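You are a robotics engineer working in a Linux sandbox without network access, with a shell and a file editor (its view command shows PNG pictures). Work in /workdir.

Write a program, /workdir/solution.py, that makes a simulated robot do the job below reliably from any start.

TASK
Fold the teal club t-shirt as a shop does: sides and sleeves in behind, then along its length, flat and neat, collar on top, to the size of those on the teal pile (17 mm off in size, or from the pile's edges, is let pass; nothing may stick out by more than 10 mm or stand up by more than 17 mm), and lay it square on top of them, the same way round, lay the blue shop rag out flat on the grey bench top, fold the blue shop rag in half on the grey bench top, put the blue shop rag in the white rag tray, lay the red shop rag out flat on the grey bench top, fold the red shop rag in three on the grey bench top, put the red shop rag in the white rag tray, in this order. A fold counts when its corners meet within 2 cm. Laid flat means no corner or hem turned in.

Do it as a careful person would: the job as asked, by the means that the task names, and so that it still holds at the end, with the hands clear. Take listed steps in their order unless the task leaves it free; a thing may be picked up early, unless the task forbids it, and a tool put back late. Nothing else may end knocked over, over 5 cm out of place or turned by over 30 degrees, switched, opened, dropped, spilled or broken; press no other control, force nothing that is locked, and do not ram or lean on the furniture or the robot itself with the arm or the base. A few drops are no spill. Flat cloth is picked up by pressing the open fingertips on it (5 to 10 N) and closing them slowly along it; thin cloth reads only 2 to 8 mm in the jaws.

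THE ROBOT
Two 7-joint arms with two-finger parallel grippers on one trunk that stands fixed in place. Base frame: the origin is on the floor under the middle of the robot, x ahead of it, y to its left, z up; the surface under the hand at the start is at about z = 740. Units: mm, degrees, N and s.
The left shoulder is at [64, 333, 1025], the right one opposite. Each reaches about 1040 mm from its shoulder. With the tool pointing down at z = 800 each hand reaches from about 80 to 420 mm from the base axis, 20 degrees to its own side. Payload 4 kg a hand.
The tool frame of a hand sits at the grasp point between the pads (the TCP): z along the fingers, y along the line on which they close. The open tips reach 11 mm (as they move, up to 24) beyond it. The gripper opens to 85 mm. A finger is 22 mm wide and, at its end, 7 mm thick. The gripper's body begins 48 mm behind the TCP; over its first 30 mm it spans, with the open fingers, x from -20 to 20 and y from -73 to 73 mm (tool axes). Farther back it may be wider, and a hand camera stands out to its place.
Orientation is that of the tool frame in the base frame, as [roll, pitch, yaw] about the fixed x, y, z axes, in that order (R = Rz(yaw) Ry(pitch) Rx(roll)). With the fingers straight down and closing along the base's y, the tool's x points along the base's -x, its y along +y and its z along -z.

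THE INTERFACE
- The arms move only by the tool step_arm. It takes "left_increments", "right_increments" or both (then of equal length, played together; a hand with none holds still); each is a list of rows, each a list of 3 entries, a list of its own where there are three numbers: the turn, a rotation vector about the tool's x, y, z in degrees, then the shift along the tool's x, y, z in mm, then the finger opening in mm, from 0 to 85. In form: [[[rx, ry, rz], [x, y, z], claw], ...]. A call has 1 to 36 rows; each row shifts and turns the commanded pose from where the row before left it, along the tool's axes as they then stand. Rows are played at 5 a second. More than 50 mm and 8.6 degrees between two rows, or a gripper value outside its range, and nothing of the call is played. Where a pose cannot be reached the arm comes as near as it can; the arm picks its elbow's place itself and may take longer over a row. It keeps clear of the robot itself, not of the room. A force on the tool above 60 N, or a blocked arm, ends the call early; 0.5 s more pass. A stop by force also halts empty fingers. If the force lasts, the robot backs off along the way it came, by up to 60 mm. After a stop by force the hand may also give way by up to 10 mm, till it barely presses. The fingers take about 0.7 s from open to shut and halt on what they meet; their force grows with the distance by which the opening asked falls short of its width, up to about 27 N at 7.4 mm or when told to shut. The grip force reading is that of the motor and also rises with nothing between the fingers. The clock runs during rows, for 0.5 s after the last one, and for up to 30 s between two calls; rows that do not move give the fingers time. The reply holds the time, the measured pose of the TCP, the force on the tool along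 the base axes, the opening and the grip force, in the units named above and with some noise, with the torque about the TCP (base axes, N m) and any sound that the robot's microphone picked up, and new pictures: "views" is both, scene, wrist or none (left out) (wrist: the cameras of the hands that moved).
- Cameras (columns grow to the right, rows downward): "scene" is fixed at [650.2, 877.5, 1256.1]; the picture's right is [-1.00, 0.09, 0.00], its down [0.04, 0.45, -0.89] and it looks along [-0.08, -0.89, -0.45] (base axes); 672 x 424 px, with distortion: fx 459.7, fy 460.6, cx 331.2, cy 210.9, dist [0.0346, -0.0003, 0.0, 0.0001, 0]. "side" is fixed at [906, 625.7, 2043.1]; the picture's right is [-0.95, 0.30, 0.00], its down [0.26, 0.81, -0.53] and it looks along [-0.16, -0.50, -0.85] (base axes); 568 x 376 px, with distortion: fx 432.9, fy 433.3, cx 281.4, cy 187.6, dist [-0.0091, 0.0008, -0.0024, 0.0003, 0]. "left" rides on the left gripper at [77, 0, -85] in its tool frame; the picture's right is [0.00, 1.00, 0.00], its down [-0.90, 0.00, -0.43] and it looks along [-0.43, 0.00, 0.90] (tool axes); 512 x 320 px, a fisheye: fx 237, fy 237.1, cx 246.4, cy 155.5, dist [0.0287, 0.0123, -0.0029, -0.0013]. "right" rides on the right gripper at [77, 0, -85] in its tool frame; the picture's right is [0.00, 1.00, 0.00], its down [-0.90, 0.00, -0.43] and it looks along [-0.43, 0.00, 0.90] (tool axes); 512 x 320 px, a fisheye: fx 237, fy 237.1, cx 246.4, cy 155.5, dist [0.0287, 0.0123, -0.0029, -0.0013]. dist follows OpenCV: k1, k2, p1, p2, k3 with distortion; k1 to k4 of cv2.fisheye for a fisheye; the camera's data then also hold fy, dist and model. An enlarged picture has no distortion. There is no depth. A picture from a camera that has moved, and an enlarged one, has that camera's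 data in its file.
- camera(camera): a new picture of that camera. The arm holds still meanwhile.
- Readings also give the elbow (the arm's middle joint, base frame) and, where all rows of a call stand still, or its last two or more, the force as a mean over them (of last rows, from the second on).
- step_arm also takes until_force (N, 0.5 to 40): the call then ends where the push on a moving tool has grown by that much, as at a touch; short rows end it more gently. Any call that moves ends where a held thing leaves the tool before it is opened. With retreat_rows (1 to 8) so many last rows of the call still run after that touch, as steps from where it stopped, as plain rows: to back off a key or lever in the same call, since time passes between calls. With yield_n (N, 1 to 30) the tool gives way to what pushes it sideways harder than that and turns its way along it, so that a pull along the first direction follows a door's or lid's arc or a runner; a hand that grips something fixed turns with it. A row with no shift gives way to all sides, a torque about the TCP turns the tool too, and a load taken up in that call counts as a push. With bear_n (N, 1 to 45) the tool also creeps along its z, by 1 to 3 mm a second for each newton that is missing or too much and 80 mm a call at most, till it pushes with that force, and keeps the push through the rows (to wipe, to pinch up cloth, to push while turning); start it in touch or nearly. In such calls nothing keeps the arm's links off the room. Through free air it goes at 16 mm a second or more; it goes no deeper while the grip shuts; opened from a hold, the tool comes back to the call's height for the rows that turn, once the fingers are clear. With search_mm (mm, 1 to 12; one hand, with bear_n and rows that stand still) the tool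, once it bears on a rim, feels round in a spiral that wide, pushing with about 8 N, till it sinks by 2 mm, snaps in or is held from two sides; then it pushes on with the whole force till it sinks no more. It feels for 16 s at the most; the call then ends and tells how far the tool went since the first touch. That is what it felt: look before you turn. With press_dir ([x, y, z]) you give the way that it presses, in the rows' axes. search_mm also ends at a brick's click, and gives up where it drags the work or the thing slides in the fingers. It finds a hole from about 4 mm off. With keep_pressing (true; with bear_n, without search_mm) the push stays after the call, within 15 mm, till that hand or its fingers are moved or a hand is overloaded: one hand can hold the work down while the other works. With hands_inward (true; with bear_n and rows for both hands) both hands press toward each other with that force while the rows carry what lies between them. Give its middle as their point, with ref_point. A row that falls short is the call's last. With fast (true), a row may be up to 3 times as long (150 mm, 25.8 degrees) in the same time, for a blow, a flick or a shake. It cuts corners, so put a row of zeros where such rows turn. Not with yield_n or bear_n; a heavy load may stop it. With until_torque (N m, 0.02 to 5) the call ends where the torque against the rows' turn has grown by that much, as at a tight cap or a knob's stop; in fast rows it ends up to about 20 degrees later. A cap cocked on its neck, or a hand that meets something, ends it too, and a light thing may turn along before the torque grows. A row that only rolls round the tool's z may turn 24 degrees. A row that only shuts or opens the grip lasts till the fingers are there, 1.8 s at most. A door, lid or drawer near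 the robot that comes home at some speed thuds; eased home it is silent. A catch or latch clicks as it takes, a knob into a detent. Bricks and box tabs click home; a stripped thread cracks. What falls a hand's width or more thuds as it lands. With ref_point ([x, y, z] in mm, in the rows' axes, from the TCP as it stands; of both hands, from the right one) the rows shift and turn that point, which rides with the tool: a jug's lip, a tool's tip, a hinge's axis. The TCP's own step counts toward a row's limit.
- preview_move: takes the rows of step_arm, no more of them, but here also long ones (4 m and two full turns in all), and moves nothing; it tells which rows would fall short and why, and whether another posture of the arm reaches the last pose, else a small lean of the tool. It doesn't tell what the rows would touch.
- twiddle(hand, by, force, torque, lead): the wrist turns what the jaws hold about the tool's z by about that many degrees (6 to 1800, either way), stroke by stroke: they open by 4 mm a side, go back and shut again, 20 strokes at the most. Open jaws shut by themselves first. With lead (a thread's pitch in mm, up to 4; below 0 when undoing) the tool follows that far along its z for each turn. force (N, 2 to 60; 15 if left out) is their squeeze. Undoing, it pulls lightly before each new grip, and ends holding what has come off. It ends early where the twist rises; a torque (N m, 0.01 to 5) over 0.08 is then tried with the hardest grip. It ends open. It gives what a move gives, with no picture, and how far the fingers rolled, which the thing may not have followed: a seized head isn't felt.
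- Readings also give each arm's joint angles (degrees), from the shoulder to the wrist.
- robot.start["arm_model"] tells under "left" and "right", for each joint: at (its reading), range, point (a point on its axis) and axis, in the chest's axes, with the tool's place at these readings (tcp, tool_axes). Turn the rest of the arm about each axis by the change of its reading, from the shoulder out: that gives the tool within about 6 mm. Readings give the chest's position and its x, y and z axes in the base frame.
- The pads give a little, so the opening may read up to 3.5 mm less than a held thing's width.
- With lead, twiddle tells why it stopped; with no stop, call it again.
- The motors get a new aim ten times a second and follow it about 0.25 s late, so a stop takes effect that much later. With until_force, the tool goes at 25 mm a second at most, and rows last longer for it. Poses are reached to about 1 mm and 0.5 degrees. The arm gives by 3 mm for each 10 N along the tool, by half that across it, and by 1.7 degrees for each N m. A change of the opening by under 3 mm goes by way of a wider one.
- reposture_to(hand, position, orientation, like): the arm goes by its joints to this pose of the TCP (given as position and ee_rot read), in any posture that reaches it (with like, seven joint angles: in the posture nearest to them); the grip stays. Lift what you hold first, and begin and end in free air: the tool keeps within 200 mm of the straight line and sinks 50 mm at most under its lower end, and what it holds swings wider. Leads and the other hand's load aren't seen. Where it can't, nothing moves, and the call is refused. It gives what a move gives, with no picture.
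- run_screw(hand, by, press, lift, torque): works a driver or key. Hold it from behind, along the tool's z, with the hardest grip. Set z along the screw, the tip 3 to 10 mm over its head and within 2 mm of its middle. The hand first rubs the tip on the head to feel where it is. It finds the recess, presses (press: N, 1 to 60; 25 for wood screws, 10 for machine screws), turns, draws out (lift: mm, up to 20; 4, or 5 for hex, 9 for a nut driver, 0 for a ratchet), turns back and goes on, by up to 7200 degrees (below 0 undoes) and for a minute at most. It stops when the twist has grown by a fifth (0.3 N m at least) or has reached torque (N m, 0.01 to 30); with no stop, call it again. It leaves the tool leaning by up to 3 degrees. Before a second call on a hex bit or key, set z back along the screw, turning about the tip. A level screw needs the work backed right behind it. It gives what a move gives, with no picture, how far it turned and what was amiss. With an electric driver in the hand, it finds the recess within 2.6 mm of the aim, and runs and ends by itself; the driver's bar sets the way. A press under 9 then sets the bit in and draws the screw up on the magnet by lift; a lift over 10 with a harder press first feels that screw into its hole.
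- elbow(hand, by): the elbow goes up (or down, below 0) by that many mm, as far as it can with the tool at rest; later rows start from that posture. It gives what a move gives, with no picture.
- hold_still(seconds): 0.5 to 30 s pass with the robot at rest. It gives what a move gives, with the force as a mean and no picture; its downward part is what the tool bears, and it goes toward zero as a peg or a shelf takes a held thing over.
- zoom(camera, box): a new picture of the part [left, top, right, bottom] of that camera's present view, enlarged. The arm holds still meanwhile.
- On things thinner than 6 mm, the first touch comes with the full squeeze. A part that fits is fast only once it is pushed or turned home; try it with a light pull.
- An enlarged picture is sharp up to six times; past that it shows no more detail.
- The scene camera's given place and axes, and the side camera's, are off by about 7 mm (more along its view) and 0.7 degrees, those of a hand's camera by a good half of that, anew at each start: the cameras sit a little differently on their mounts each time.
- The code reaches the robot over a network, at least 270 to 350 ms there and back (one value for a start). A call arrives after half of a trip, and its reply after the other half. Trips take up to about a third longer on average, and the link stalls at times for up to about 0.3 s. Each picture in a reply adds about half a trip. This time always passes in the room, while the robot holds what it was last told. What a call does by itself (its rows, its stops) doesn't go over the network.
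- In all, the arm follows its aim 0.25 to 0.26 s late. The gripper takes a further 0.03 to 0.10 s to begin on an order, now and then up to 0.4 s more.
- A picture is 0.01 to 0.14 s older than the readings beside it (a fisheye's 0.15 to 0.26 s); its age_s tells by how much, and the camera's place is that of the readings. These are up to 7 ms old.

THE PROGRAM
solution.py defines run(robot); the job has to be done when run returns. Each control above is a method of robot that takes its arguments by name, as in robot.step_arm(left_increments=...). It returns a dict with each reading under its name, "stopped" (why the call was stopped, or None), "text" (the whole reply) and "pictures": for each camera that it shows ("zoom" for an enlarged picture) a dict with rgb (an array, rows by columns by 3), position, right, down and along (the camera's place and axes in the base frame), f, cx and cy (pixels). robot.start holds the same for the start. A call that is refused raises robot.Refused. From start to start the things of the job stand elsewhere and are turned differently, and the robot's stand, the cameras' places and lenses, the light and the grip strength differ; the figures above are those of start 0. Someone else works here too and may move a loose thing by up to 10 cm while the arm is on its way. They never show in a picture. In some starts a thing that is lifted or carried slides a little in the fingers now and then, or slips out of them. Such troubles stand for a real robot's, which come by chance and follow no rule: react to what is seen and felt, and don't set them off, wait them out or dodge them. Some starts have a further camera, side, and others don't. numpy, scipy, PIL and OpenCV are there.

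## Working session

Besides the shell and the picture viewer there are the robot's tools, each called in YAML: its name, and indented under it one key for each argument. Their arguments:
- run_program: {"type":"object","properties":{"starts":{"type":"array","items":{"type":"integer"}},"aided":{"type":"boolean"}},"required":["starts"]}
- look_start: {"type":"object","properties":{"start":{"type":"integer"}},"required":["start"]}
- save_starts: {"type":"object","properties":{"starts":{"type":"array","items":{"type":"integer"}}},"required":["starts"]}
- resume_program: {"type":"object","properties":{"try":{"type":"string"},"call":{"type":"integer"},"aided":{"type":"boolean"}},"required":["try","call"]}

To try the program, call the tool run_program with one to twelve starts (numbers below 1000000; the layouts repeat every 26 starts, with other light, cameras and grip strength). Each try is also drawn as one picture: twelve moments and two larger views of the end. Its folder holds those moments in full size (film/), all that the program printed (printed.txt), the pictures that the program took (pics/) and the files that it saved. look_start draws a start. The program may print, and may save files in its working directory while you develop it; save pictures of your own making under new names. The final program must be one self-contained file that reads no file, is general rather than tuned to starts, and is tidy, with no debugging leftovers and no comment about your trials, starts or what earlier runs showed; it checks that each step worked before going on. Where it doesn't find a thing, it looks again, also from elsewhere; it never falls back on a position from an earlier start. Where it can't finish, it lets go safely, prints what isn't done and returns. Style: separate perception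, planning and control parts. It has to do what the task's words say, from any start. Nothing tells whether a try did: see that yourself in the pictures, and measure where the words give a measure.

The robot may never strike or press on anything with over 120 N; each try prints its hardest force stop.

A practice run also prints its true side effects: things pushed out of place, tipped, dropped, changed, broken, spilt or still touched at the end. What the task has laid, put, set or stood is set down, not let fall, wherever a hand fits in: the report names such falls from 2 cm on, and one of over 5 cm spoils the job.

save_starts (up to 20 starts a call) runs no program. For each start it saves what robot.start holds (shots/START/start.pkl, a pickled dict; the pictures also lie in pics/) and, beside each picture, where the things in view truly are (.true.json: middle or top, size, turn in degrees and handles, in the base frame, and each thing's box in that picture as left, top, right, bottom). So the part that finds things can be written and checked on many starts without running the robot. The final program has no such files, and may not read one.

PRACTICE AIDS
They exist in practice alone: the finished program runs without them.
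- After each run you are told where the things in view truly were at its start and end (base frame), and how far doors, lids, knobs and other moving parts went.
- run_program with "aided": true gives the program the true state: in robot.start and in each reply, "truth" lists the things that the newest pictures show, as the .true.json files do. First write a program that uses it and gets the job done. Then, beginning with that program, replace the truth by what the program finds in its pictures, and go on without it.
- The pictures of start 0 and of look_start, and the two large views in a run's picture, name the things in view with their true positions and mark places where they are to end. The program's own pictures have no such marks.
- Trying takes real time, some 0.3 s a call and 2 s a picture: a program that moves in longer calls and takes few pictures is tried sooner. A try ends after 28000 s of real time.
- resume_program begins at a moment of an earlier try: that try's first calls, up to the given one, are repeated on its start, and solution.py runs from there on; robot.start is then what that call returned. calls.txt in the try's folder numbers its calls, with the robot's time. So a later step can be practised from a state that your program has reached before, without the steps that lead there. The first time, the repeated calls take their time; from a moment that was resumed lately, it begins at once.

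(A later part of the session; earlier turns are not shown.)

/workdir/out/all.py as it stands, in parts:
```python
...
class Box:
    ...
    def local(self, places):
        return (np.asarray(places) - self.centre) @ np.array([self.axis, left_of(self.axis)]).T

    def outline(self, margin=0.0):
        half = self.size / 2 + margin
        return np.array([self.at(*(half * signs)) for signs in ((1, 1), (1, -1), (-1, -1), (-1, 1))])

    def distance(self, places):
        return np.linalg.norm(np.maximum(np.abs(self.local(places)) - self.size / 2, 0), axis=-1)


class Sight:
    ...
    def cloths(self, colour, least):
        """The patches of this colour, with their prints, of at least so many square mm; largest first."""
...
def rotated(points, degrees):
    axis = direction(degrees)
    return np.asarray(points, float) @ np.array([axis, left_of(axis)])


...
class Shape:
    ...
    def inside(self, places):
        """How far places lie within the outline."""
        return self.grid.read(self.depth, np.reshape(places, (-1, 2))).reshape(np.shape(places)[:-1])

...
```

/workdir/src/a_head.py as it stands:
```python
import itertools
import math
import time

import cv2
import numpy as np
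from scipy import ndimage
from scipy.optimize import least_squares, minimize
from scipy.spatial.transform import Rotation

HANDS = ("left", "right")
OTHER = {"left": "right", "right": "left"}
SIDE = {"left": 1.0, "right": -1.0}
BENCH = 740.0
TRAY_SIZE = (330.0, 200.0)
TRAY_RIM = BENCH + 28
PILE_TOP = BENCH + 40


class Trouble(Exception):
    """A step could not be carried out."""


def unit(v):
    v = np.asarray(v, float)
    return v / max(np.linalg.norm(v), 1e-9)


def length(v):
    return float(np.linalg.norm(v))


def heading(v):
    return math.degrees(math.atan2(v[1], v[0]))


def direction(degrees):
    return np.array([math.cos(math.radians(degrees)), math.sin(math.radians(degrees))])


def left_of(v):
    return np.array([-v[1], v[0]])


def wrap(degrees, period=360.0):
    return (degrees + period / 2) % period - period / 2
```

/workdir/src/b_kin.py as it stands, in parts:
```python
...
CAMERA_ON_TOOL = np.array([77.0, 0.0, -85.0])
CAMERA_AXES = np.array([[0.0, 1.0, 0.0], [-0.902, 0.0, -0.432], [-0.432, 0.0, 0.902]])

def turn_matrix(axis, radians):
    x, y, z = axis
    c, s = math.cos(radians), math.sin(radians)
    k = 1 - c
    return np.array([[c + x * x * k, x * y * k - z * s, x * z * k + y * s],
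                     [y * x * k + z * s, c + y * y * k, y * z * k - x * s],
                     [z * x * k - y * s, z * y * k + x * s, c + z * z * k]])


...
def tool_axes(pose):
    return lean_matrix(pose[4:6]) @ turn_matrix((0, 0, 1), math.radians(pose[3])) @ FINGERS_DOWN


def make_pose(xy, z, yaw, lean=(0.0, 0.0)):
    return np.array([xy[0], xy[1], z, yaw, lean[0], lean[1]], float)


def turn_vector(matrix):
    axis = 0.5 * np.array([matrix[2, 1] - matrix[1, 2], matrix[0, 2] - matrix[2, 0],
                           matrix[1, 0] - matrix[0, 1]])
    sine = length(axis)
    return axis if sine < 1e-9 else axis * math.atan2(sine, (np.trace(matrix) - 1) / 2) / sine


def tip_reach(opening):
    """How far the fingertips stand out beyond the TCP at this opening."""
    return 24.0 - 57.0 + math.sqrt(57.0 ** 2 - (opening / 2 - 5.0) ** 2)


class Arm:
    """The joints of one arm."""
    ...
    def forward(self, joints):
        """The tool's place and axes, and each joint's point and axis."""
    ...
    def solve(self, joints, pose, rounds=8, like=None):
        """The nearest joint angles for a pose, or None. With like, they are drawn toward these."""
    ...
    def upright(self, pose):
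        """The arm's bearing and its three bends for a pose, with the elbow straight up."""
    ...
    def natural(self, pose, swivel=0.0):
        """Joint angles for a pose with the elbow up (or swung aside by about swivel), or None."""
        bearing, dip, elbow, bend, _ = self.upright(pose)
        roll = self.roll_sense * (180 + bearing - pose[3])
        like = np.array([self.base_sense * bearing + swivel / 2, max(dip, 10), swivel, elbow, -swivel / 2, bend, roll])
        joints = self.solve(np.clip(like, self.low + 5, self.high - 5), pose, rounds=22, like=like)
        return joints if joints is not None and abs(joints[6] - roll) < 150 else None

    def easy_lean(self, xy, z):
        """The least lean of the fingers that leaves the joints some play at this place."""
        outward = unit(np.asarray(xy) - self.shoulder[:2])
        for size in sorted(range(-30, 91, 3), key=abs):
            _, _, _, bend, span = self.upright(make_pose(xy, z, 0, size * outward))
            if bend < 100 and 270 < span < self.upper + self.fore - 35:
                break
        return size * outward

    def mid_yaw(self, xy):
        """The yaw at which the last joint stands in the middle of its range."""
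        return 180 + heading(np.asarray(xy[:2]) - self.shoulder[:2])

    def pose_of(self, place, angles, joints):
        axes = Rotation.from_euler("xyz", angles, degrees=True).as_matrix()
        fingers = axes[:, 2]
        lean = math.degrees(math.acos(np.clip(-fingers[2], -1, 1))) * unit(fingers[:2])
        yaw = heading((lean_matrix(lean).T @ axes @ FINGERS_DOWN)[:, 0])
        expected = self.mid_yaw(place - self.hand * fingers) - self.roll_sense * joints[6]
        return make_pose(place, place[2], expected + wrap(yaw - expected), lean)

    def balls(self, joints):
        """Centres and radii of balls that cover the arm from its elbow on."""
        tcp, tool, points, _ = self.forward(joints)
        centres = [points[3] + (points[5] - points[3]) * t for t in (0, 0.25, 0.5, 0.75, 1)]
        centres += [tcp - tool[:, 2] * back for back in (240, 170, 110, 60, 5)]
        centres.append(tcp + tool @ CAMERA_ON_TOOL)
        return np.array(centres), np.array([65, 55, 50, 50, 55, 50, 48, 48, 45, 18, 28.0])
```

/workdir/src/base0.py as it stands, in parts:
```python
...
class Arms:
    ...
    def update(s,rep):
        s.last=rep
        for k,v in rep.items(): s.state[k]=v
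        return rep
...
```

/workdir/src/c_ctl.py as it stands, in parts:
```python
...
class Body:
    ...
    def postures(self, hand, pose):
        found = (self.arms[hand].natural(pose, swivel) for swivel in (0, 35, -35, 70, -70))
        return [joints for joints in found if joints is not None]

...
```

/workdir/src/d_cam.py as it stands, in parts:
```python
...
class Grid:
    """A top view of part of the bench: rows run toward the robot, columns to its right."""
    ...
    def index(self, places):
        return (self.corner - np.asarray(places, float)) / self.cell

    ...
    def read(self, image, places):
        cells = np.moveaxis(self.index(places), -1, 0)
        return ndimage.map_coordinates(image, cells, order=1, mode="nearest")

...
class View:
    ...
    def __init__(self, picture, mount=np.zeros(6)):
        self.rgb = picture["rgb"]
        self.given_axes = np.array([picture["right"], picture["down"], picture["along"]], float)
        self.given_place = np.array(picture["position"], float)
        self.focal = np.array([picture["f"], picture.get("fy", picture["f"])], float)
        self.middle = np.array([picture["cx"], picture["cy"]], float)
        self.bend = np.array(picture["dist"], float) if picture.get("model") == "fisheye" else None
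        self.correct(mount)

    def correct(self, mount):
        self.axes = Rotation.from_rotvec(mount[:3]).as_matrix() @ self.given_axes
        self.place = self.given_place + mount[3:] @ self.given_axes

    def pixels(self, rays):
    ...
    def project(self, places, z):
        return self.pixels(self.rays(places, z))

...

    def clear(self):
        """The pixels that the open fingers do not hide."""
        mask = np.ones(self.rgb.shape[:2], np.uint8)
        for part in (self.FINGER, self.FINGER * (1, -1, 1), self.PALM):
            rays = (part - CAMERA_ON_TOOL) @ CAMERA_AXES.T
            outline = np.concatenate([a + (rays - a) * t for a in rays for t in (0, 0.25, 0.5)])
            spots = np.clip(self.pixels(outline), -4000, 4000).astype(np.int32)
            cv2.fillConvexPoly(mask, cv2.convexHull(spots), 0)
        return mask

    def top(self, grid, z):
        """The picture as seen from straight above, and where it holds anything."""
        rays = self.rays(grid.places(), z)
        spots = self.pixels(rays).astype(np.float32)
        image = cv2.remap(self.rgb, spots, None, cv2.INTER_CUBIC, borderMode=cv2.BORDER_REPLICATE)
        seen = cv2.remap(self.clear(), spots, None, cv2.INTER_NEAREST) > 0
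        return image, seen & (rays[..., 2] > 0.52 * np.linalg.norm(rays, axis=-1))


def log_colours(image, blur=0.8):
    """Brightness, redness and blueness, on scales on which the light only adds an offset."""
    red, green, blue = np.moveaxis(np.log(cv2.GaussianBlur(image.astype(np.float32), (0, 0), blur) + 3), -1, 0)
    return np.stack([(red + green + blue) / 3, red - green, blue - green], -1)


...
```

```bash
cd /workdir; mkdir -p old; mv src/base0.py src/kin0.py src/dev0.py src/see0.py src/dev1.py old/; cp src/c_ctl.py old/; rm src/c_ctl.py
python3 - <<'E'
s=open('src/b_kin.py').read()
i=s.index('    def easy_lean');k=s.index('    def mid_yaw')
s=s[:i]+'''    def postures(self, pose):
        found = (self.natural(pose, swivel) for swivel in (0, 35, -35, 70, -70))
        return (joints for joints in found if joints is not None)

    def at_ease(self, pose):
        """Whether a pose leaves the joints some play."""
        _, _, _, bend, span = self.upright(pose)
        return bend < 104 and 262 < span < self.upper + self.fore - 25

    def posed(self, place, yaw, lean=(0.0, 0.0), point=(0.0, 0.0, 0.0)):
        """The pose that puts a point of the tool at a place, leaning as nearly so as the arm allows."""
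        outward = unit(np.asarray(place[:2]) - self.shoulder[:2])
        for more in sorted(range(-45, 91, 3), key=abs):
            pose = tool_at(place, yaw, np.add(lean, more * outward), point)
            if self.at_ease(pose):
                break
        return pose

'''+s[k:]
s=s.replace('''    def pose_of(self''','''    def yaws(self, xy, yaw, period=180.0):
        """Of the yaws that are alike, those that the last joint allows; the easiest first."""
        middle = self.mid_yaw(xy)
        nearest = wrap(yaw - middle, period)
        return [middle + off for off in (nearest, nearest - math.copysign(period, nearest)) if abs(off) < 160]

    def pose_of(self''')
s=s.replace('''def make_pose(xy, z, yaw, lean=(0.0, 0.0)):
    return np.array([xy[0], xy[1], z, yaw, lean[0], lean[1]], float)
''','''def tool_at(place, yaw, lean=(0.0, 0.0), point=(0.0, 0.0, 0.0)):
    """The pose that puts a point of the tool at a place."""
    pose = np.array([*place, yaw, *lean], float)
    pose[:3] -= tool_axes(pose) @ point
    return pose


def shifted(pose, xy=(0.0, 0.0), up=0.0):
    return pose + (*xy, up, 0.0, 0.0, 0.0)
''')
s=s.replace("make_pose(place, place[2], expected + wrap(yaw - expected), lean)","tool_at(place, expected + wrap(yaw - expected), lean)")
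s=s.replace('''def tip_reach(opening):
    """How far the fingertips stand out beyond the TCP at this opening."""
    return 24.0 - 57.0 + math.sqrt(57.0 ** 2 - (opening / 2 - 5.0) ** 2)
''','''def fingertips(opening=0.0):
    """The point between the fingertips; they swing on arcs, so it depends on the opening."""
    return np.array([0.0, 0.0, 24.0 - 57.0 + math.sqrt(57.0 ** 2 - (opening / 2 - 5.0) ** 2)])
''')
i=s.index('    def balls')
s=s[:i]+'''    def balls(self, joints):
        """The centres of balls that cover the arm; the last one is at the fingertips."""
        tcp, tool, points, _ = self.forward(joints)
        upper = self.shoulder + np.outer((0.3, 0.55, 0.8), points[3] - self.shoulder)
        fore = points[3] + np.outer((0, 0.25, 0.5, 0.75, 1), points[5] - points[3])
        return np.vstack([upper, fore, tcp + HAND_BALLS @ tool.T])

    def trace(self, joints, poses):
        """The joint angles at the last of these poses and the balls at each; None if one is out of reach."""
        balls = []
        for pose in poses:
            joints = self.solve(joints, pose)
            if joints is None:
                return None
            balls.append(self.balls(joints))
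        return joints, np.array(balls)


def in_step(starts, ways, pace):
    """Cuts the ways of one or both hands into rows that keep step with each other."""
    rows = {h: [] for h in ways}
    last = dict(starts)
    for i, step in enumerate(np.broadcast_to(pace, len(next(iter(ways.values()))))):
        changes = {h: ways[h][i] - last[h] for h in ways}
        count = max(math.ceil(max(length(c[:3]) / step, length(c[3:]) / ROW_TURN, 1) - 1e-6) for c in changes.values())
        for h in ways:
            rows[h] += [last[h] + changes[h] * k / count for k in range(1, count + 1)]
            last[h] = ways[h][i]
    return rows


def arms_apart(first, second):
    """The least gap between two arms along their rows of balls."""
    gaps = np.linalg.norm(first[..., :, None, :] - second[..., None, :, :], axis=-1)
    return (gaps - BALL_RADII[:, None] - BALL_RADII).min() - 14
'''
s=s.replace('''

def turn_matrix''','''HAND_BALLS = np.array([(0, 0, -240), (0, 0, -170), (0, 0, -110), (0, 0, -65), CAMERA_ON_TOOL,
                       (0, 45, -55), (0, -45, -55), (0, 0, -15), (0, 0, 22)], float)
BALL_RADII = np.array([52, 52, 52, 65, 55, 50, 50, 55, 50, 48, 48, 42, 28, 22, 22, 26, 18], float)
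ROW_TURN = 7.9


def turn_matrix''',1)
open('src/b_kin.py','w').write(s)
E
cat > src/g_plan.py <<'E'


# ======================================================================================
# Planning
# ======================================================================================

class Room:
    """What the arms and the cloths have to keep clear of."""

    NEAR, FAR, STAND_TOP = 200.0, 990.0, 900.0

    def __init__(self):
        self.right, self.left = -490.0, 500.0
        self.pile = self.tray = None
        self.cloths = {}

    def arm_gap(self, balls):
        """How far rows of balls keep from the walls, the robot's stand, the bench and what stands on it."""
        x, y, z = np.moveaxis(balls, -1, 0)
        under = z - BALL_RADII * (np.arange(len(BALL_RADII)) < len(BALL_RADII) - 1)
        gaps = [y - BALL_RADII - self.right - 12, self.FAR - x - BALL_RADII, under[..., :-1] - BENCH - 4,
                np.maximum(x - self.NEAR + 15, z - self.STAND_TOP) - BALL_RADII]
        if self.pile:
            gaps.append(np.maximum(self.pile.distance(balls[..., :2]) - BALL_RADII - 12, under - PILE_TOP - 3))
        if self.tray:
            off_rim = np.abs((np.abs(self.tray.local(balls[..., :2])) - self.tray.size / 2 + 2).max(-1))
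            gaps.append(np.maximum(off_rim - BALL_RADII, under - TRAY_RIM - 6))
        return min(gap.min() for gap in gaps)

    def space(self, cloth):
        """A function that tells how far places lie from the bench's edges and from the other things."""
        grid = Grid((100, -760), (1100, 860), 8.0)
        places = grid.places()
        x, y = np.moveaxis(places, -1, 0)
        free = (x > self.NEAR) & (x < self.FAR) & (y > self.right) & (y < self.left)
        for box in (self.pile, self.tray):
            free &= box.distance(places) > 0
        for other, shape in self.cloths.items():
            if other != cloth:
                free &= shape.inside(places) < 0
        field = grid.cell * (ndimage.distance_transform_edt(free) - ndimage.distance_transform_edt(~free))
        return lambda spots: grid.read(field, spots)

    def placings(self, cloth, footprint, bearings, bother):
        """Places and bearings for a footprint (points along and across the bearing); the best first.

        bother(places, bearing) adds what else speaks against them.
        """
        space = self.space(cloth)
        places = Grid((220, -500), (900, 700), 20.0).places().reshape(-1, 2)
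        found = []
        for bearing in bearings:
            crowding = np.maximum(28 - space(places[:, None] + rotated(footprint, bearing)), 0)
            costs = 4 * crowding.max(1) + 8 * crowding.mean(1) + bother(places, bearing)
            found += [(costs[i], bearing, places[i]) for i in np.argsort(costs)[:40]]
        given = []
        for cost, bearing, place in sorted(found, key=lambda entry: entry[0]):
            if not any(abs(wrap(bearing - b)) < 20 and length(place - p) < 50 for b, p in given):
                given.append((bearing, place))
                yield place, bearing


class Grip:
    """Where to pinch cloth: at a place on its outline, from which outward leads away from it."""

    def __init__(self, edge, outward, closings=(0, 30, -30), floor=BENCH, opening=None, depth=None):
        self.edge, self.outward, self.floor = np.asarray(edge, float), unit(outward), floor
        self.closings, self.opening, self.depth = closings, opening or V['w'], depth or V['depth']

    def spot(self, closing):
        """The middle of the fingers when they close at this angle to the outward direction."""
        across = abs(math.cos(math.radians(closing)))
        return self.edge - self.outward * (across * (self.depth - self.opening / 2) + (1 - across) * V['inset'])

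    @property
    def held(self):
        """Where the cloth that will leave the shut fingers lies now."""
        return self.edge - self.outward * V['held']


class Stop:
    """A moment of a move: where the fingertips are, and by how much the cloth has turned since the pinch."""

    def __init__(self, places, heights, turn=0.0, pace=45.0, lean=None):
        self.places = np.reshape(places, (-1, 2))
        self.heights = np.broadcast_to(heights, len(self.places))
        self.turn, self.pace, self.lean = turn, pace, lean


class Hold:
    """One hand's way of taking a grip and carrying it."""

    HOVER = 9.0

    def __init__(self, hand, arm, grip, index, spot, yaw, tilt, lean):
        self.hand, self.arm, self.grip, self.index, self.lean = hand, arm, grip, index, lean
        height = grip.floor + self.HOVER + 11 * abs(math.sin(math.radians(tilt)))
        self.pinch = tool_at((*spot, height), yaw, tilt * direction(yaw), fingertips(grip.opening))
        self.traced = {}

    def pose(self, stop):
        place, yaw = stop.places[self.index], self.pinch[3] + stop.turn
        lean = self.lean if stop.lean is None else self.lean + stop.lean[self.index]
        pose = self.arm.posed((*place, stop.heights[self.index]), yaw, lean, fingertips())
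        return shifted(pose, up=np.abs(tool_axes(pose)[2, :2]) @ (11, 8))

    def way(self, stops):
        return [shifted(self.pinch, up=12)] + [self.pose(stop) for stop in stops]

    def balls(self, room, stops, counts, swivel):
        """The arm's balls along the move, or None if it can't be made."""
        if swivel not in self.traced:
            self.traced[swivel] = None
            joints = self.arm.natural(self.pinch, swivel)
            if joints is not None and room.arm_gap(self.arm.balls(joints)) > 0:
                keys = [self.pinch] + self.way(stops)
                poses = [a + (b - a) * k / n for a, b, n in zip(keys, keys[1:], counts) for k in range(1, n + 1)]
                traced = self.arm.trace(joints, poses)
                if traced and room.arm_gap(traced[1]) > 0:
                    self.traced[swivel] = traced[1]
        return self.traced[swivel]


def hold_choices(hand, arm, grip, index, stops):
    """The ways in which a hand may take a grip, each with a cost and the elbow's swivel."""
    choices = []
    for rank, closing in enumerate(grip.closings):
        spot = grip.spot(closing)
        for yaw in arm.yaws(spot, heading(grip.outward) + closing - 90):
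            twist = max(abs(yaw + stop.turn - arm.mid_yaw(stop.places[index])) for stop in stops)
            for tilt in (0, 15, -15, 30, -30, 45, -45):
                leans = [np.zeros(2), np.array([0, -25 * SIDE[hand]]), np.array([0, -45 * SIDE[hand]])]
                for k, lean in enumerate(leans + [tilt * direction(yaw)] * (abs(tilt) > 20)):
                    hold = Hold(hand, arm, grip, index, spot, yaw, tilt, lean)
                    if twist < 185 and 250 < arm.upright(hold.pinch)[4] < arm.upper + arm.fore - 14:
                        cost = 14 * rank + 0.5 * abs(tilt) + 0.5 * length(lean) + 0.25 * max(twist - 90, 0)
                        choices += [(cost + 0.6 * abs(swivel), hold, swivel) for swivel in (0, 45, -45)]
    return sorted(choices, key=lambda choice: choice[0])


def plan_holds(arms, room, grips, stops, effort=60):
    """The holds with which the hands can take these grips through these stops, or None."""
    tips = [np.array([(*grip.edge, grip.floor) for grip in grips])] * 2
    tips += [np.column_stack([stop.places, stop.heights]) for stop in stops]
    turns = np.abs(np.diff([0, 0] + [stop.turn for stop in stops]))
    counts = [1 + int(max(np.linalg.norm(b - a, axis=1).max() / 70, turn / 20))
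              for a, b, turn in zip(tips, tips[1:], turns)]
    teams = []
    for hands in itertools.permutations(HANDS, len(grips)):
        stretch = sum(max(max(length(t[i] - arms[h].shoulder) for t in tips) - 650, 0) for i, h in enumerate(hands))
        choices = [hold_choices(h, arms[h], grips[i], i, stops) for i, h in enumerate(hands)]
        if stretch < 620:
            teams += [(0.1 * stretch + sum(c[0] for c in team), team)
                      for team in itertools.product(*(c[:110] for c in choices))]
    for _, team in sorted(teams, key=lambda entry: entry[0]):
        balls = []
        for _, hold, swivel in team:
            effort -= swivel not in hold.traced
            balls.append(hold.balls(room, stops, counts, swivel))
            if balls[-1] is None:
                break
        else:
            if len(team) == 1 or arms_apart(*balls) > 0:
                return [hold for _, hold, _ in team]
        if effort < 0:
            break
    return None


def hang_stops(grips, centre, hang, above, turn):
    """Stops that lift held cloth till it hangs free and bring the grips above these places."""
    spots = np.array([grip.edge for grip in grips])
    middle, goal = spots.mean(0), above.mean(0)
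    start = middle + np.clip(0.6 * (centre - middle), -120, 120)
    start += (np.clip(start, (380, -250), (640, 330)) - start) * 0.6
    stops = [Stop(spots, grips[0].floor + 45), Stop(spots - middle + start, BENCH + hang + 40)]
    steps = 1 + int(abs(turn) / 40)
    for k in range(1, steps + 1):
        share = k / steps
        apart = rotated(spots - middle, share * turn) * (1 - share) + rotated(above - goal, (share - 1) * turn) * share
        stops.append(Stop(start + (goal - start) * share + apart, BENCH + hang + 40 - 20 * share, share * turn))
    return stops


def lay_stops(ends, bearing, run, floor, turn):
    """Stops that draw hanging cloth out on a surface, toward a bearing, till the grips are at the ends."""
    way = direction(bearing)
    lean = np.tile(-V['lean'] * way, (len(ends), 1))
    last = min(70.0, 0.3 * run)
    return [Stop(ends - last * way, floor + 0.45 * last, turn, lean=lean),
            Stop(ends, floor + V['low'], turn, pace=25, lean=lean)]


def fold_stops(grips, crease, inward, floor):
    """Stops that turn the held flap over the line through crease, toward inward."""
    held = np.array([grip.held for grip in grips])
    flaps = (crease - held) @ inward
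    lean = np.tile(-V['lean'] * inward, (len(grips), 1))
    arc = ((0.3, 0.42, 0), (1.0, 0.8, 0), (1.55, 0.66, 0.5), (1.88, 0.33, 1), (2.0, 0.0, 1))
    return [Stop(held + np.outer(along * flaps, inward), floor + V['low'] + up * flaps, pace=30, lean=share * lean)
            for along, up, share in arc]


def camera_poses(arms, sample, outline):
    """Hands and poses from which a hand's camera sees most of an outline; the best first."""
    middle = (outline.min(0) + outline.max(0)) / 2
    found = []
    for hand, height, ahead, turn in itertools.product(HANDS, (400, 490, 580), (-70, -20, 30, 80), (0, 90)):
        yaw = 180 - turn * SIDE[hand]
        place = np.clip(middle + ahead * direction(yaw + 180), (330, -380), (760, 640))
        pose = arms[hand].posed((*place, BENCH + height), yaw, -10 * direction(yaw), CAMERA_ON_TOOL)
        seen = sample.from_pose(pose).sees(outline, BENCH).mean()
        found.append((600 * (1 - seen) + 0.12 * height + 0.15 * length(place - middle) + 0.25 * turn
                      + 0.5 * length(pose[4:]) + 0.1 * max(-SIDE[hand] * place[1], -60), hand, pose))
    return [(hand, pose) for _, hand, pose in sorted(found, key=lambda entry: entry[0])]
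E
python3 - <<'E'
s=open('/workdir/src/d_cam.py').read()
s=s.replace('''        self.correct(mount)

''','''        self.clear = self.clear_of_fingers()
        self.correct(mount)

    def from_pose(self, pose):
        """The view that the camera will have at a pose of its hand."""
        view, axes = copy.copy(self), tool_axes(pose)
        view.axes, view.place = CAMERA_AXES @ axes.T, pose[:3] + axes @ CAMERA_ON_TOOL
        return view

''')
s=s.replace("    def clear(self):","    def clear_of_fingers(self):")
i=s.index('    def top(');k=s.index('def log_colours')
s=s[:i]+'''    def sees(self, places, z):
        rays = self.rays(places, z)
        spots = np.moveaxis(self.pixels(rays)[..., ::-1], -1, 0)
        return (ndimage.map_coordinates(self.clear, spots, order=0) > 0) & (
            rays[..., 2] > 0.52 * np.linalg.norm(rays, axis=-1))

    def top(self, grid, z):
        """The picture as seen from straight above, and where it holds anything."""
        places = grid.places()
        spots = self.project(places, z).astype(np.float32)
        return cv2.remap(self.rgb, spots, None, cv2.INTER_CUBIC, borderMode=cv2.BORDER_REPLICATE), self.sees(places, z)


'''+s[k:]
open('/workdir/src/d_cam.py','w').write(s)
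s=open('/workdir/src/a_head.py').read()
s=s.replace('import itertools','import copy\nimport itertools')
open('/workdir/src/a_head.py','w').write(s)
E
cat > src/h_ctl.py <<'E'


# ======================================================================================
# Control
# ======================================================================================

class Slip(Trouble):
    """The fingers did not get the cloth, or lost it."""


class Body:
    """Moves the arms along poses, after checking the way against the joints and the room."""

    CALL_ROWS = 36
    CLEAR = BENCH + 150

    def __init__(self, robot, room):
        self.robot, self.room = robot, room
        chest = np.array(robot.start["chest position"], float)
        self.arms = {h: Arm(robot.start["arm_model"][h], chest) for h in HANDS}
        self.reply = dict(robot.start)
        self.opening = {h: min(85.0, self.width(h)) for h in HANDS}

    def note(self, reply):
        self.reply.update(reply)
        return reply

    def joints(self, hand):
        return np.array(self.reply[hand + "_joint angles"], float)

    def pose(self, hand):
        return self.arms[hand].pose_of(np.array(self.reply[hand + "_position"], float),
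                                       self.reply[hand + "_ee_rot"], self.joints(hand))

    def tip(self, hand):
        pose = self.pose(hand)
        return pose[:3] + tool_axes(pose) @ fingertips(self.width(hand))

    def width(self, hand):
        return float(self.reply[hand + "_width"])

    def picture(self, hand):
        return self.note(self.robot.camera(camera=hand))["pictures"][hand]

    def enlarged(self, hand, box):
        return self.note(self.robot.zoom(camera=hand, box=[int(v) for v in box]))["pictures"]["zoom"]

    def passable(self, ways, postures=None):
        """Whether these ways can be gone; an arm that is too near to something may not come nearer."""
        joints = {h: self.joints(h) for h in HANDS} | (postures or {})
        now = {h: self.arms[h].balls(self.joints(h))[None] for h in HANDS}
        balls = dict(now)
        for hand, rows in in_step({h: self.pose(h) for h in ways}, ways, 55).items():
            traced = self.arms[hand].trace(joints[hand], rows)
            if traced is None or self.room.arm_gap(traced[1]) < min(0, self.room.arm_gap(now[hand])) - 4:
                return False
            balls[hand] = traced[1]
        return arms_apart(*balls.values()) > min(0, arms_apart(*now.values())) - 4

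    def reposture(self, hand, pose, joints):
        """Goes to a pose by the joints, if that way is free."""
        balls = np.array([self.arms[hand].balls(q) for q in np.linspace(self.joints(hand), joints, 12)])
        other = self.arms[OTHER[hand]].balls(self.joints(OTHER[hand]))
        if (self.room.arm_gap(balls) < min(0, self.room.arm_gap(balls[0])) - 4 or balls[:, -1, 2].min() < BENCH + 90
                or arms_apart(balls, other) < min(0, arms_apart(balls[0], other)) - 4):
            return False
        angles = Rotation.from_matrix(tool_axes(pose)).as_euler("xyz", degrees=True)
        try:
            self.note(self.robot.reposture_to(hand=hand, position=pose[:3].tolist(), orientation=angles.tolist(),
                                              like=joints.tolist()))
        except self.robot.Refused:
            return False
        return True

    def prepare(self, ways):
        """Makes these ways passable, if need be by swinging the elbows first."""
        if self.passable(ways):
            return True
        choices = [[None, *self.arms[h].postures(self.pose(h))] for h in ways]
        for picks in sorted(itertools.product(*(range(len(c)) for c in choices)), key=sum)[1:]:
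            chosen = {h: c[i] for h, c, i in zip(ways, choices, picks) if i}
            if self.passable(ways, chosen):
                left_over = [h for h in chosen if not self.reposture(h, self.pose(h), chosen[h])]
                if all(self.reposture(h, self.pose(h), chosen[h]) for h in left_over) and self.passable(ways):
                    return True
        return False

    def play(self, rows, openings=None, **options):
        """Plays rows of poses; openings gives a hand one opening, or one for each row. Tells why it stopped early."""
        count = len(next(iter(rows.values())))
        claws = {h: np.broadcast_to((openings or {}).get(h, self.opening[h]), count) for h in rows}
        for first in range(0, count, self.CALL_ROWS):
            calls = {}
            for h in rows:
                last, steps = self.pose(h) if first == 0 else rows[h][first - 1], []
                for pose, claw in list(zip(rows[h], claws[h]))[first:first + self.CALL_ROWS]:
                    axes = tool_axes(last)
                    turn = np.degrees(turn_vector(axes.T @ tool_axes(pose)))
                    steps.append([turn.round(3).tolist(), (axes.T @ (pose[:3] - last[:3])).round(3).tolist(),
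                                  round(float(claw), 2)])
                    last = pose
                calls[h + "_increments"] = steps
                self.opening[h] = steps[-1][2]
            stopped = self.note(self.robot.step_arm(**calls, **options))["stopped"]
            if stopped:
                return stopped
        return None

    def follow(self, ways, pace=45.0, openings=None, **options):
        """Goes through the poses on straight lines."""
        return self.play(in_step({h: self.pose(h) for h in ways}, ways, pace), openings, **options)

    def go(self, ways, pace=45.0, openings=None):
        """Follows ways, and checks that their end was reached."""
        stopped = self.follow(ways, pace, openings)
        if stopped or any(length(self.pose(h)[:3] - ways[h][-1][:3]) > 12 for h in ways):
            raise Trouble(stopped or "an arm fell short")

    def above(self, hand, pose):
        """A pose over this one, clear of everything on the bench."""
        return pose if pose[2] >= self.CLEAR else self.arms[hand].posed((*pose[:2], self.CLEAR), pose[3], pose[4:])

    def parked(self, hand):
        place = (390.0, max(SIDE[hand] * 400.0, self.room.right + 150), 1080.0)
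        return self.arms[hand].posed(place, min(self.arms[hand].mid_yaw(place) - 90 * SIDE[hand], self.pose(hand)[3],
                                                key=lambda yaw: yaw * -SIDE[hand]) if False else
                                     np.clip(self.pose(hand)[3], *(self.arms[hand].mid_yaw(place) + np.array([-90, 90]))))

    def fly(self, hand, goal, openings):
        """Brings one hand to a pose in free air: straight, else by its joints."""
        ways = {hand: [self.above(hand, self.pose(hand)), goal]}
        if self.prepare(ways):
            self.go(ways, openings=openings)
            return True
        if self.pose(hand)[2] < self.CLEAR - 5:
            self.go({hand: ways[hand][:1]})
        if not any(self.reposture(hand, goal, joints) for joints in self.arms[hand].postures(goal)):
            return False
        self.go({hand: [goal]}, openings=openings)
        return True

    def travel(self, goals, openings, then=None):
        """Brings the empty hands to goals, in postures from which they can go on through then.

        A hand without a goal goes out of the way.
        """
        goals = {h: goals[h] if h in goals else self.parked(h) for h in HANDS}
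        highs = {h: self.above(h, goals[h]) for h in HANDS}
        routes = {h: [self.above(h, self.pose(h)), highs[h], goals[h]] for h in HANDS}
        steps = len(next(iter(then.values()))) if then else 0
        onward = {h: [goals[h]] + (then or {}).get(h, [goals[h]] * steps) for h in HANDS}
        if self.passable({h: routes[h] + onward[h] for h in HANDS}):
            return self.go(routes, openings=openings)
        if self.passable({h: routes[h][:2] for h in HANDS}):
            self.go({h: routes[h][:2] for h in HANDS}, openings=openings)
        else:
            waiting = [h for h in HANDS if not self.fly(h, highs[h], openings)]
            if len(waiting) == 2:
                for hand in HANDS + HANDS[:1]:
                    self.fly(hand, self.parked(hand), openings)
            if not all(self.fly(h, highs[h], openings) for h in waiting):
                raise Trouble("the hands cannot get there")
        if not self.prepare(onward):
            raise Trouble("the arms find no posture for the move")
        return self.go({h: [goals[h]] for h in HANDS}, openings=openings)


class Fingers:
    """Pinches cloth, carries it and lets it go."""

    PRESS = 7.0
    EMPTY = 0.6

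    def __init__(self, body):
        self.body = body

    @staticmethod
    def ways(holds, stops):
        return {hold.hand: [hold.pose(stop) for stop in stops] for hold in holds}

    def pinch(self, holds, stops):
        """Takes the grips, in postures that allow the stops to come."""
        body = self.body
        body.travel({hold.hand: hold.pinch for hold in holds}, {hold.hand: hold.grip.opening for hold in holds},
                    {hold.hand: hold.way(stops) for hold in holds})
        hook('hover', holds)
        shares = np.array([1, 1, 1, 1, 0.8, 0.6, 0.4, 0.2, 0, 0])
        for _ in range(3):
            rows = {hold.hand: [shifted(body.pose(hold.hand), (0.3 * (k % 2), 0), -min(k + 1, 2) * 2.5 * (len(shares) > 6))
                                for k in range(len(shares))] for hold in holds}
            openings = {hold.hand: shares * min(hold.grip.opening, body.width(hold.hand)) for hold in holds}
            if not body.play(rows, openings, bear_n=self.PRESS):
                break
            shares = shares[-6:]
        hook('pinched', holds)
        self.check(holds)

    def check(self, holds):
        if any(self.body.width(hold.hand) < self.EMPTY for hold in holds):
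            raise Slip("the fingers are empty")

    def carry(self, holds, stops, first=False):
        body = self.body
        ways, paces = self.ways(holds, stops), [stop.pace for stop in stops]
        if first:
            ways, paces = {h: [shifted(body.pose(h), up=16)] + way for h, way in ways.items()}, [16] + paces
        try:
            body.go(ways, paces)
        finally:
            self.check(holds)

    def stretch(self, holds, most):
        """Draws the hands apart till the cloth is taut, and tells how far apart they then are."""
        body = self.body
        a, b = (body.tip(hold.hand)[:2] for hold in holds)
        apart = unit(a - b) * max(most - length(a - b), 10) / 2
        body.follow({hold.hand: [shifted(body.pose(hold.hand), sign * apart)] for hold, sign in zip(holds, (1, -1))},
                    pace=5, until_force=V['taut'])
        self.check(holds)
        a, b = (body.tip(hold.hand)[:2] for hold in holds)
        return length(a - b)

    def let_go(self, holds, outward):
        """Opens the fingers and strokes the edge of the cloth outward as they leave it."""
        body = self.body
        hook('laid', holds)
        rows, openings = {}, {}
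        for hold, way in zip(holds, outward):
            pose = body.pose(hold.hand)
            path = [(0, 0)] * 2 + [(V['wipe'] * k / 3, V['rise'] * k / 3) for k in (1, 2, 3)] * (V['wipe'] > 0)
            path += [(V['wipe'], V['rise'] + 15), (V['wipe'], V['rise'] + 55)]
            rows[hold.hand] = [shifted(pose, out * way, up) for out, up in path]
            openings[hold.hand] = V['wrel']
        body.play(rows, openings)
        hook('released', holds)

    def put_down(self):
        """Lowers whatever the hands still hold to the bench and opens them."""
        body = self.body
        for hand in HANDS:
            if body.opening[hand] < 1 and body.width(hand) > self.EMPTY:
                tip = body.tip(hand)
                room = body.room
                floor = PILE_TOP if min(box.distance(tip[:2]) for box in (room.pile, room.tray)) < 70 else BENCH
                if tip[2] > floor + 45:
                    way = {hand: [body.arms[hand].posed((*tip[:2], floor + 35), body.pose(hand)[3], point=fingertips())]}
                    if body.prepare(way):
                        body.follow(way)
        shut = [h for h in HANDS if body.opening[h] < 1]
        if shut:
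            body.play({h: [shifted(body.pose(h), up=up) for up in (0, 0, 15, 45)] for h in shut}, dict.fromkeys(shut, 34))
E
python3 - <<'E'
s=open('/workdir/src/h_ctl.py').read()
i=s.index("        return self.arms[hand].posed(place, min(");k=s.index("    def fly")
s=s[:i]+'''        middle = self.arms[hand].mid_yaw(place)
        return self.arms[hand].posed(place, np.clip(self.pose(hand)[3], middle - 90, middle + 90))

'''+s[k:]
open('/workdir/src/h_ctl.py','w').write(s)
E
```

```text
(no output)
```

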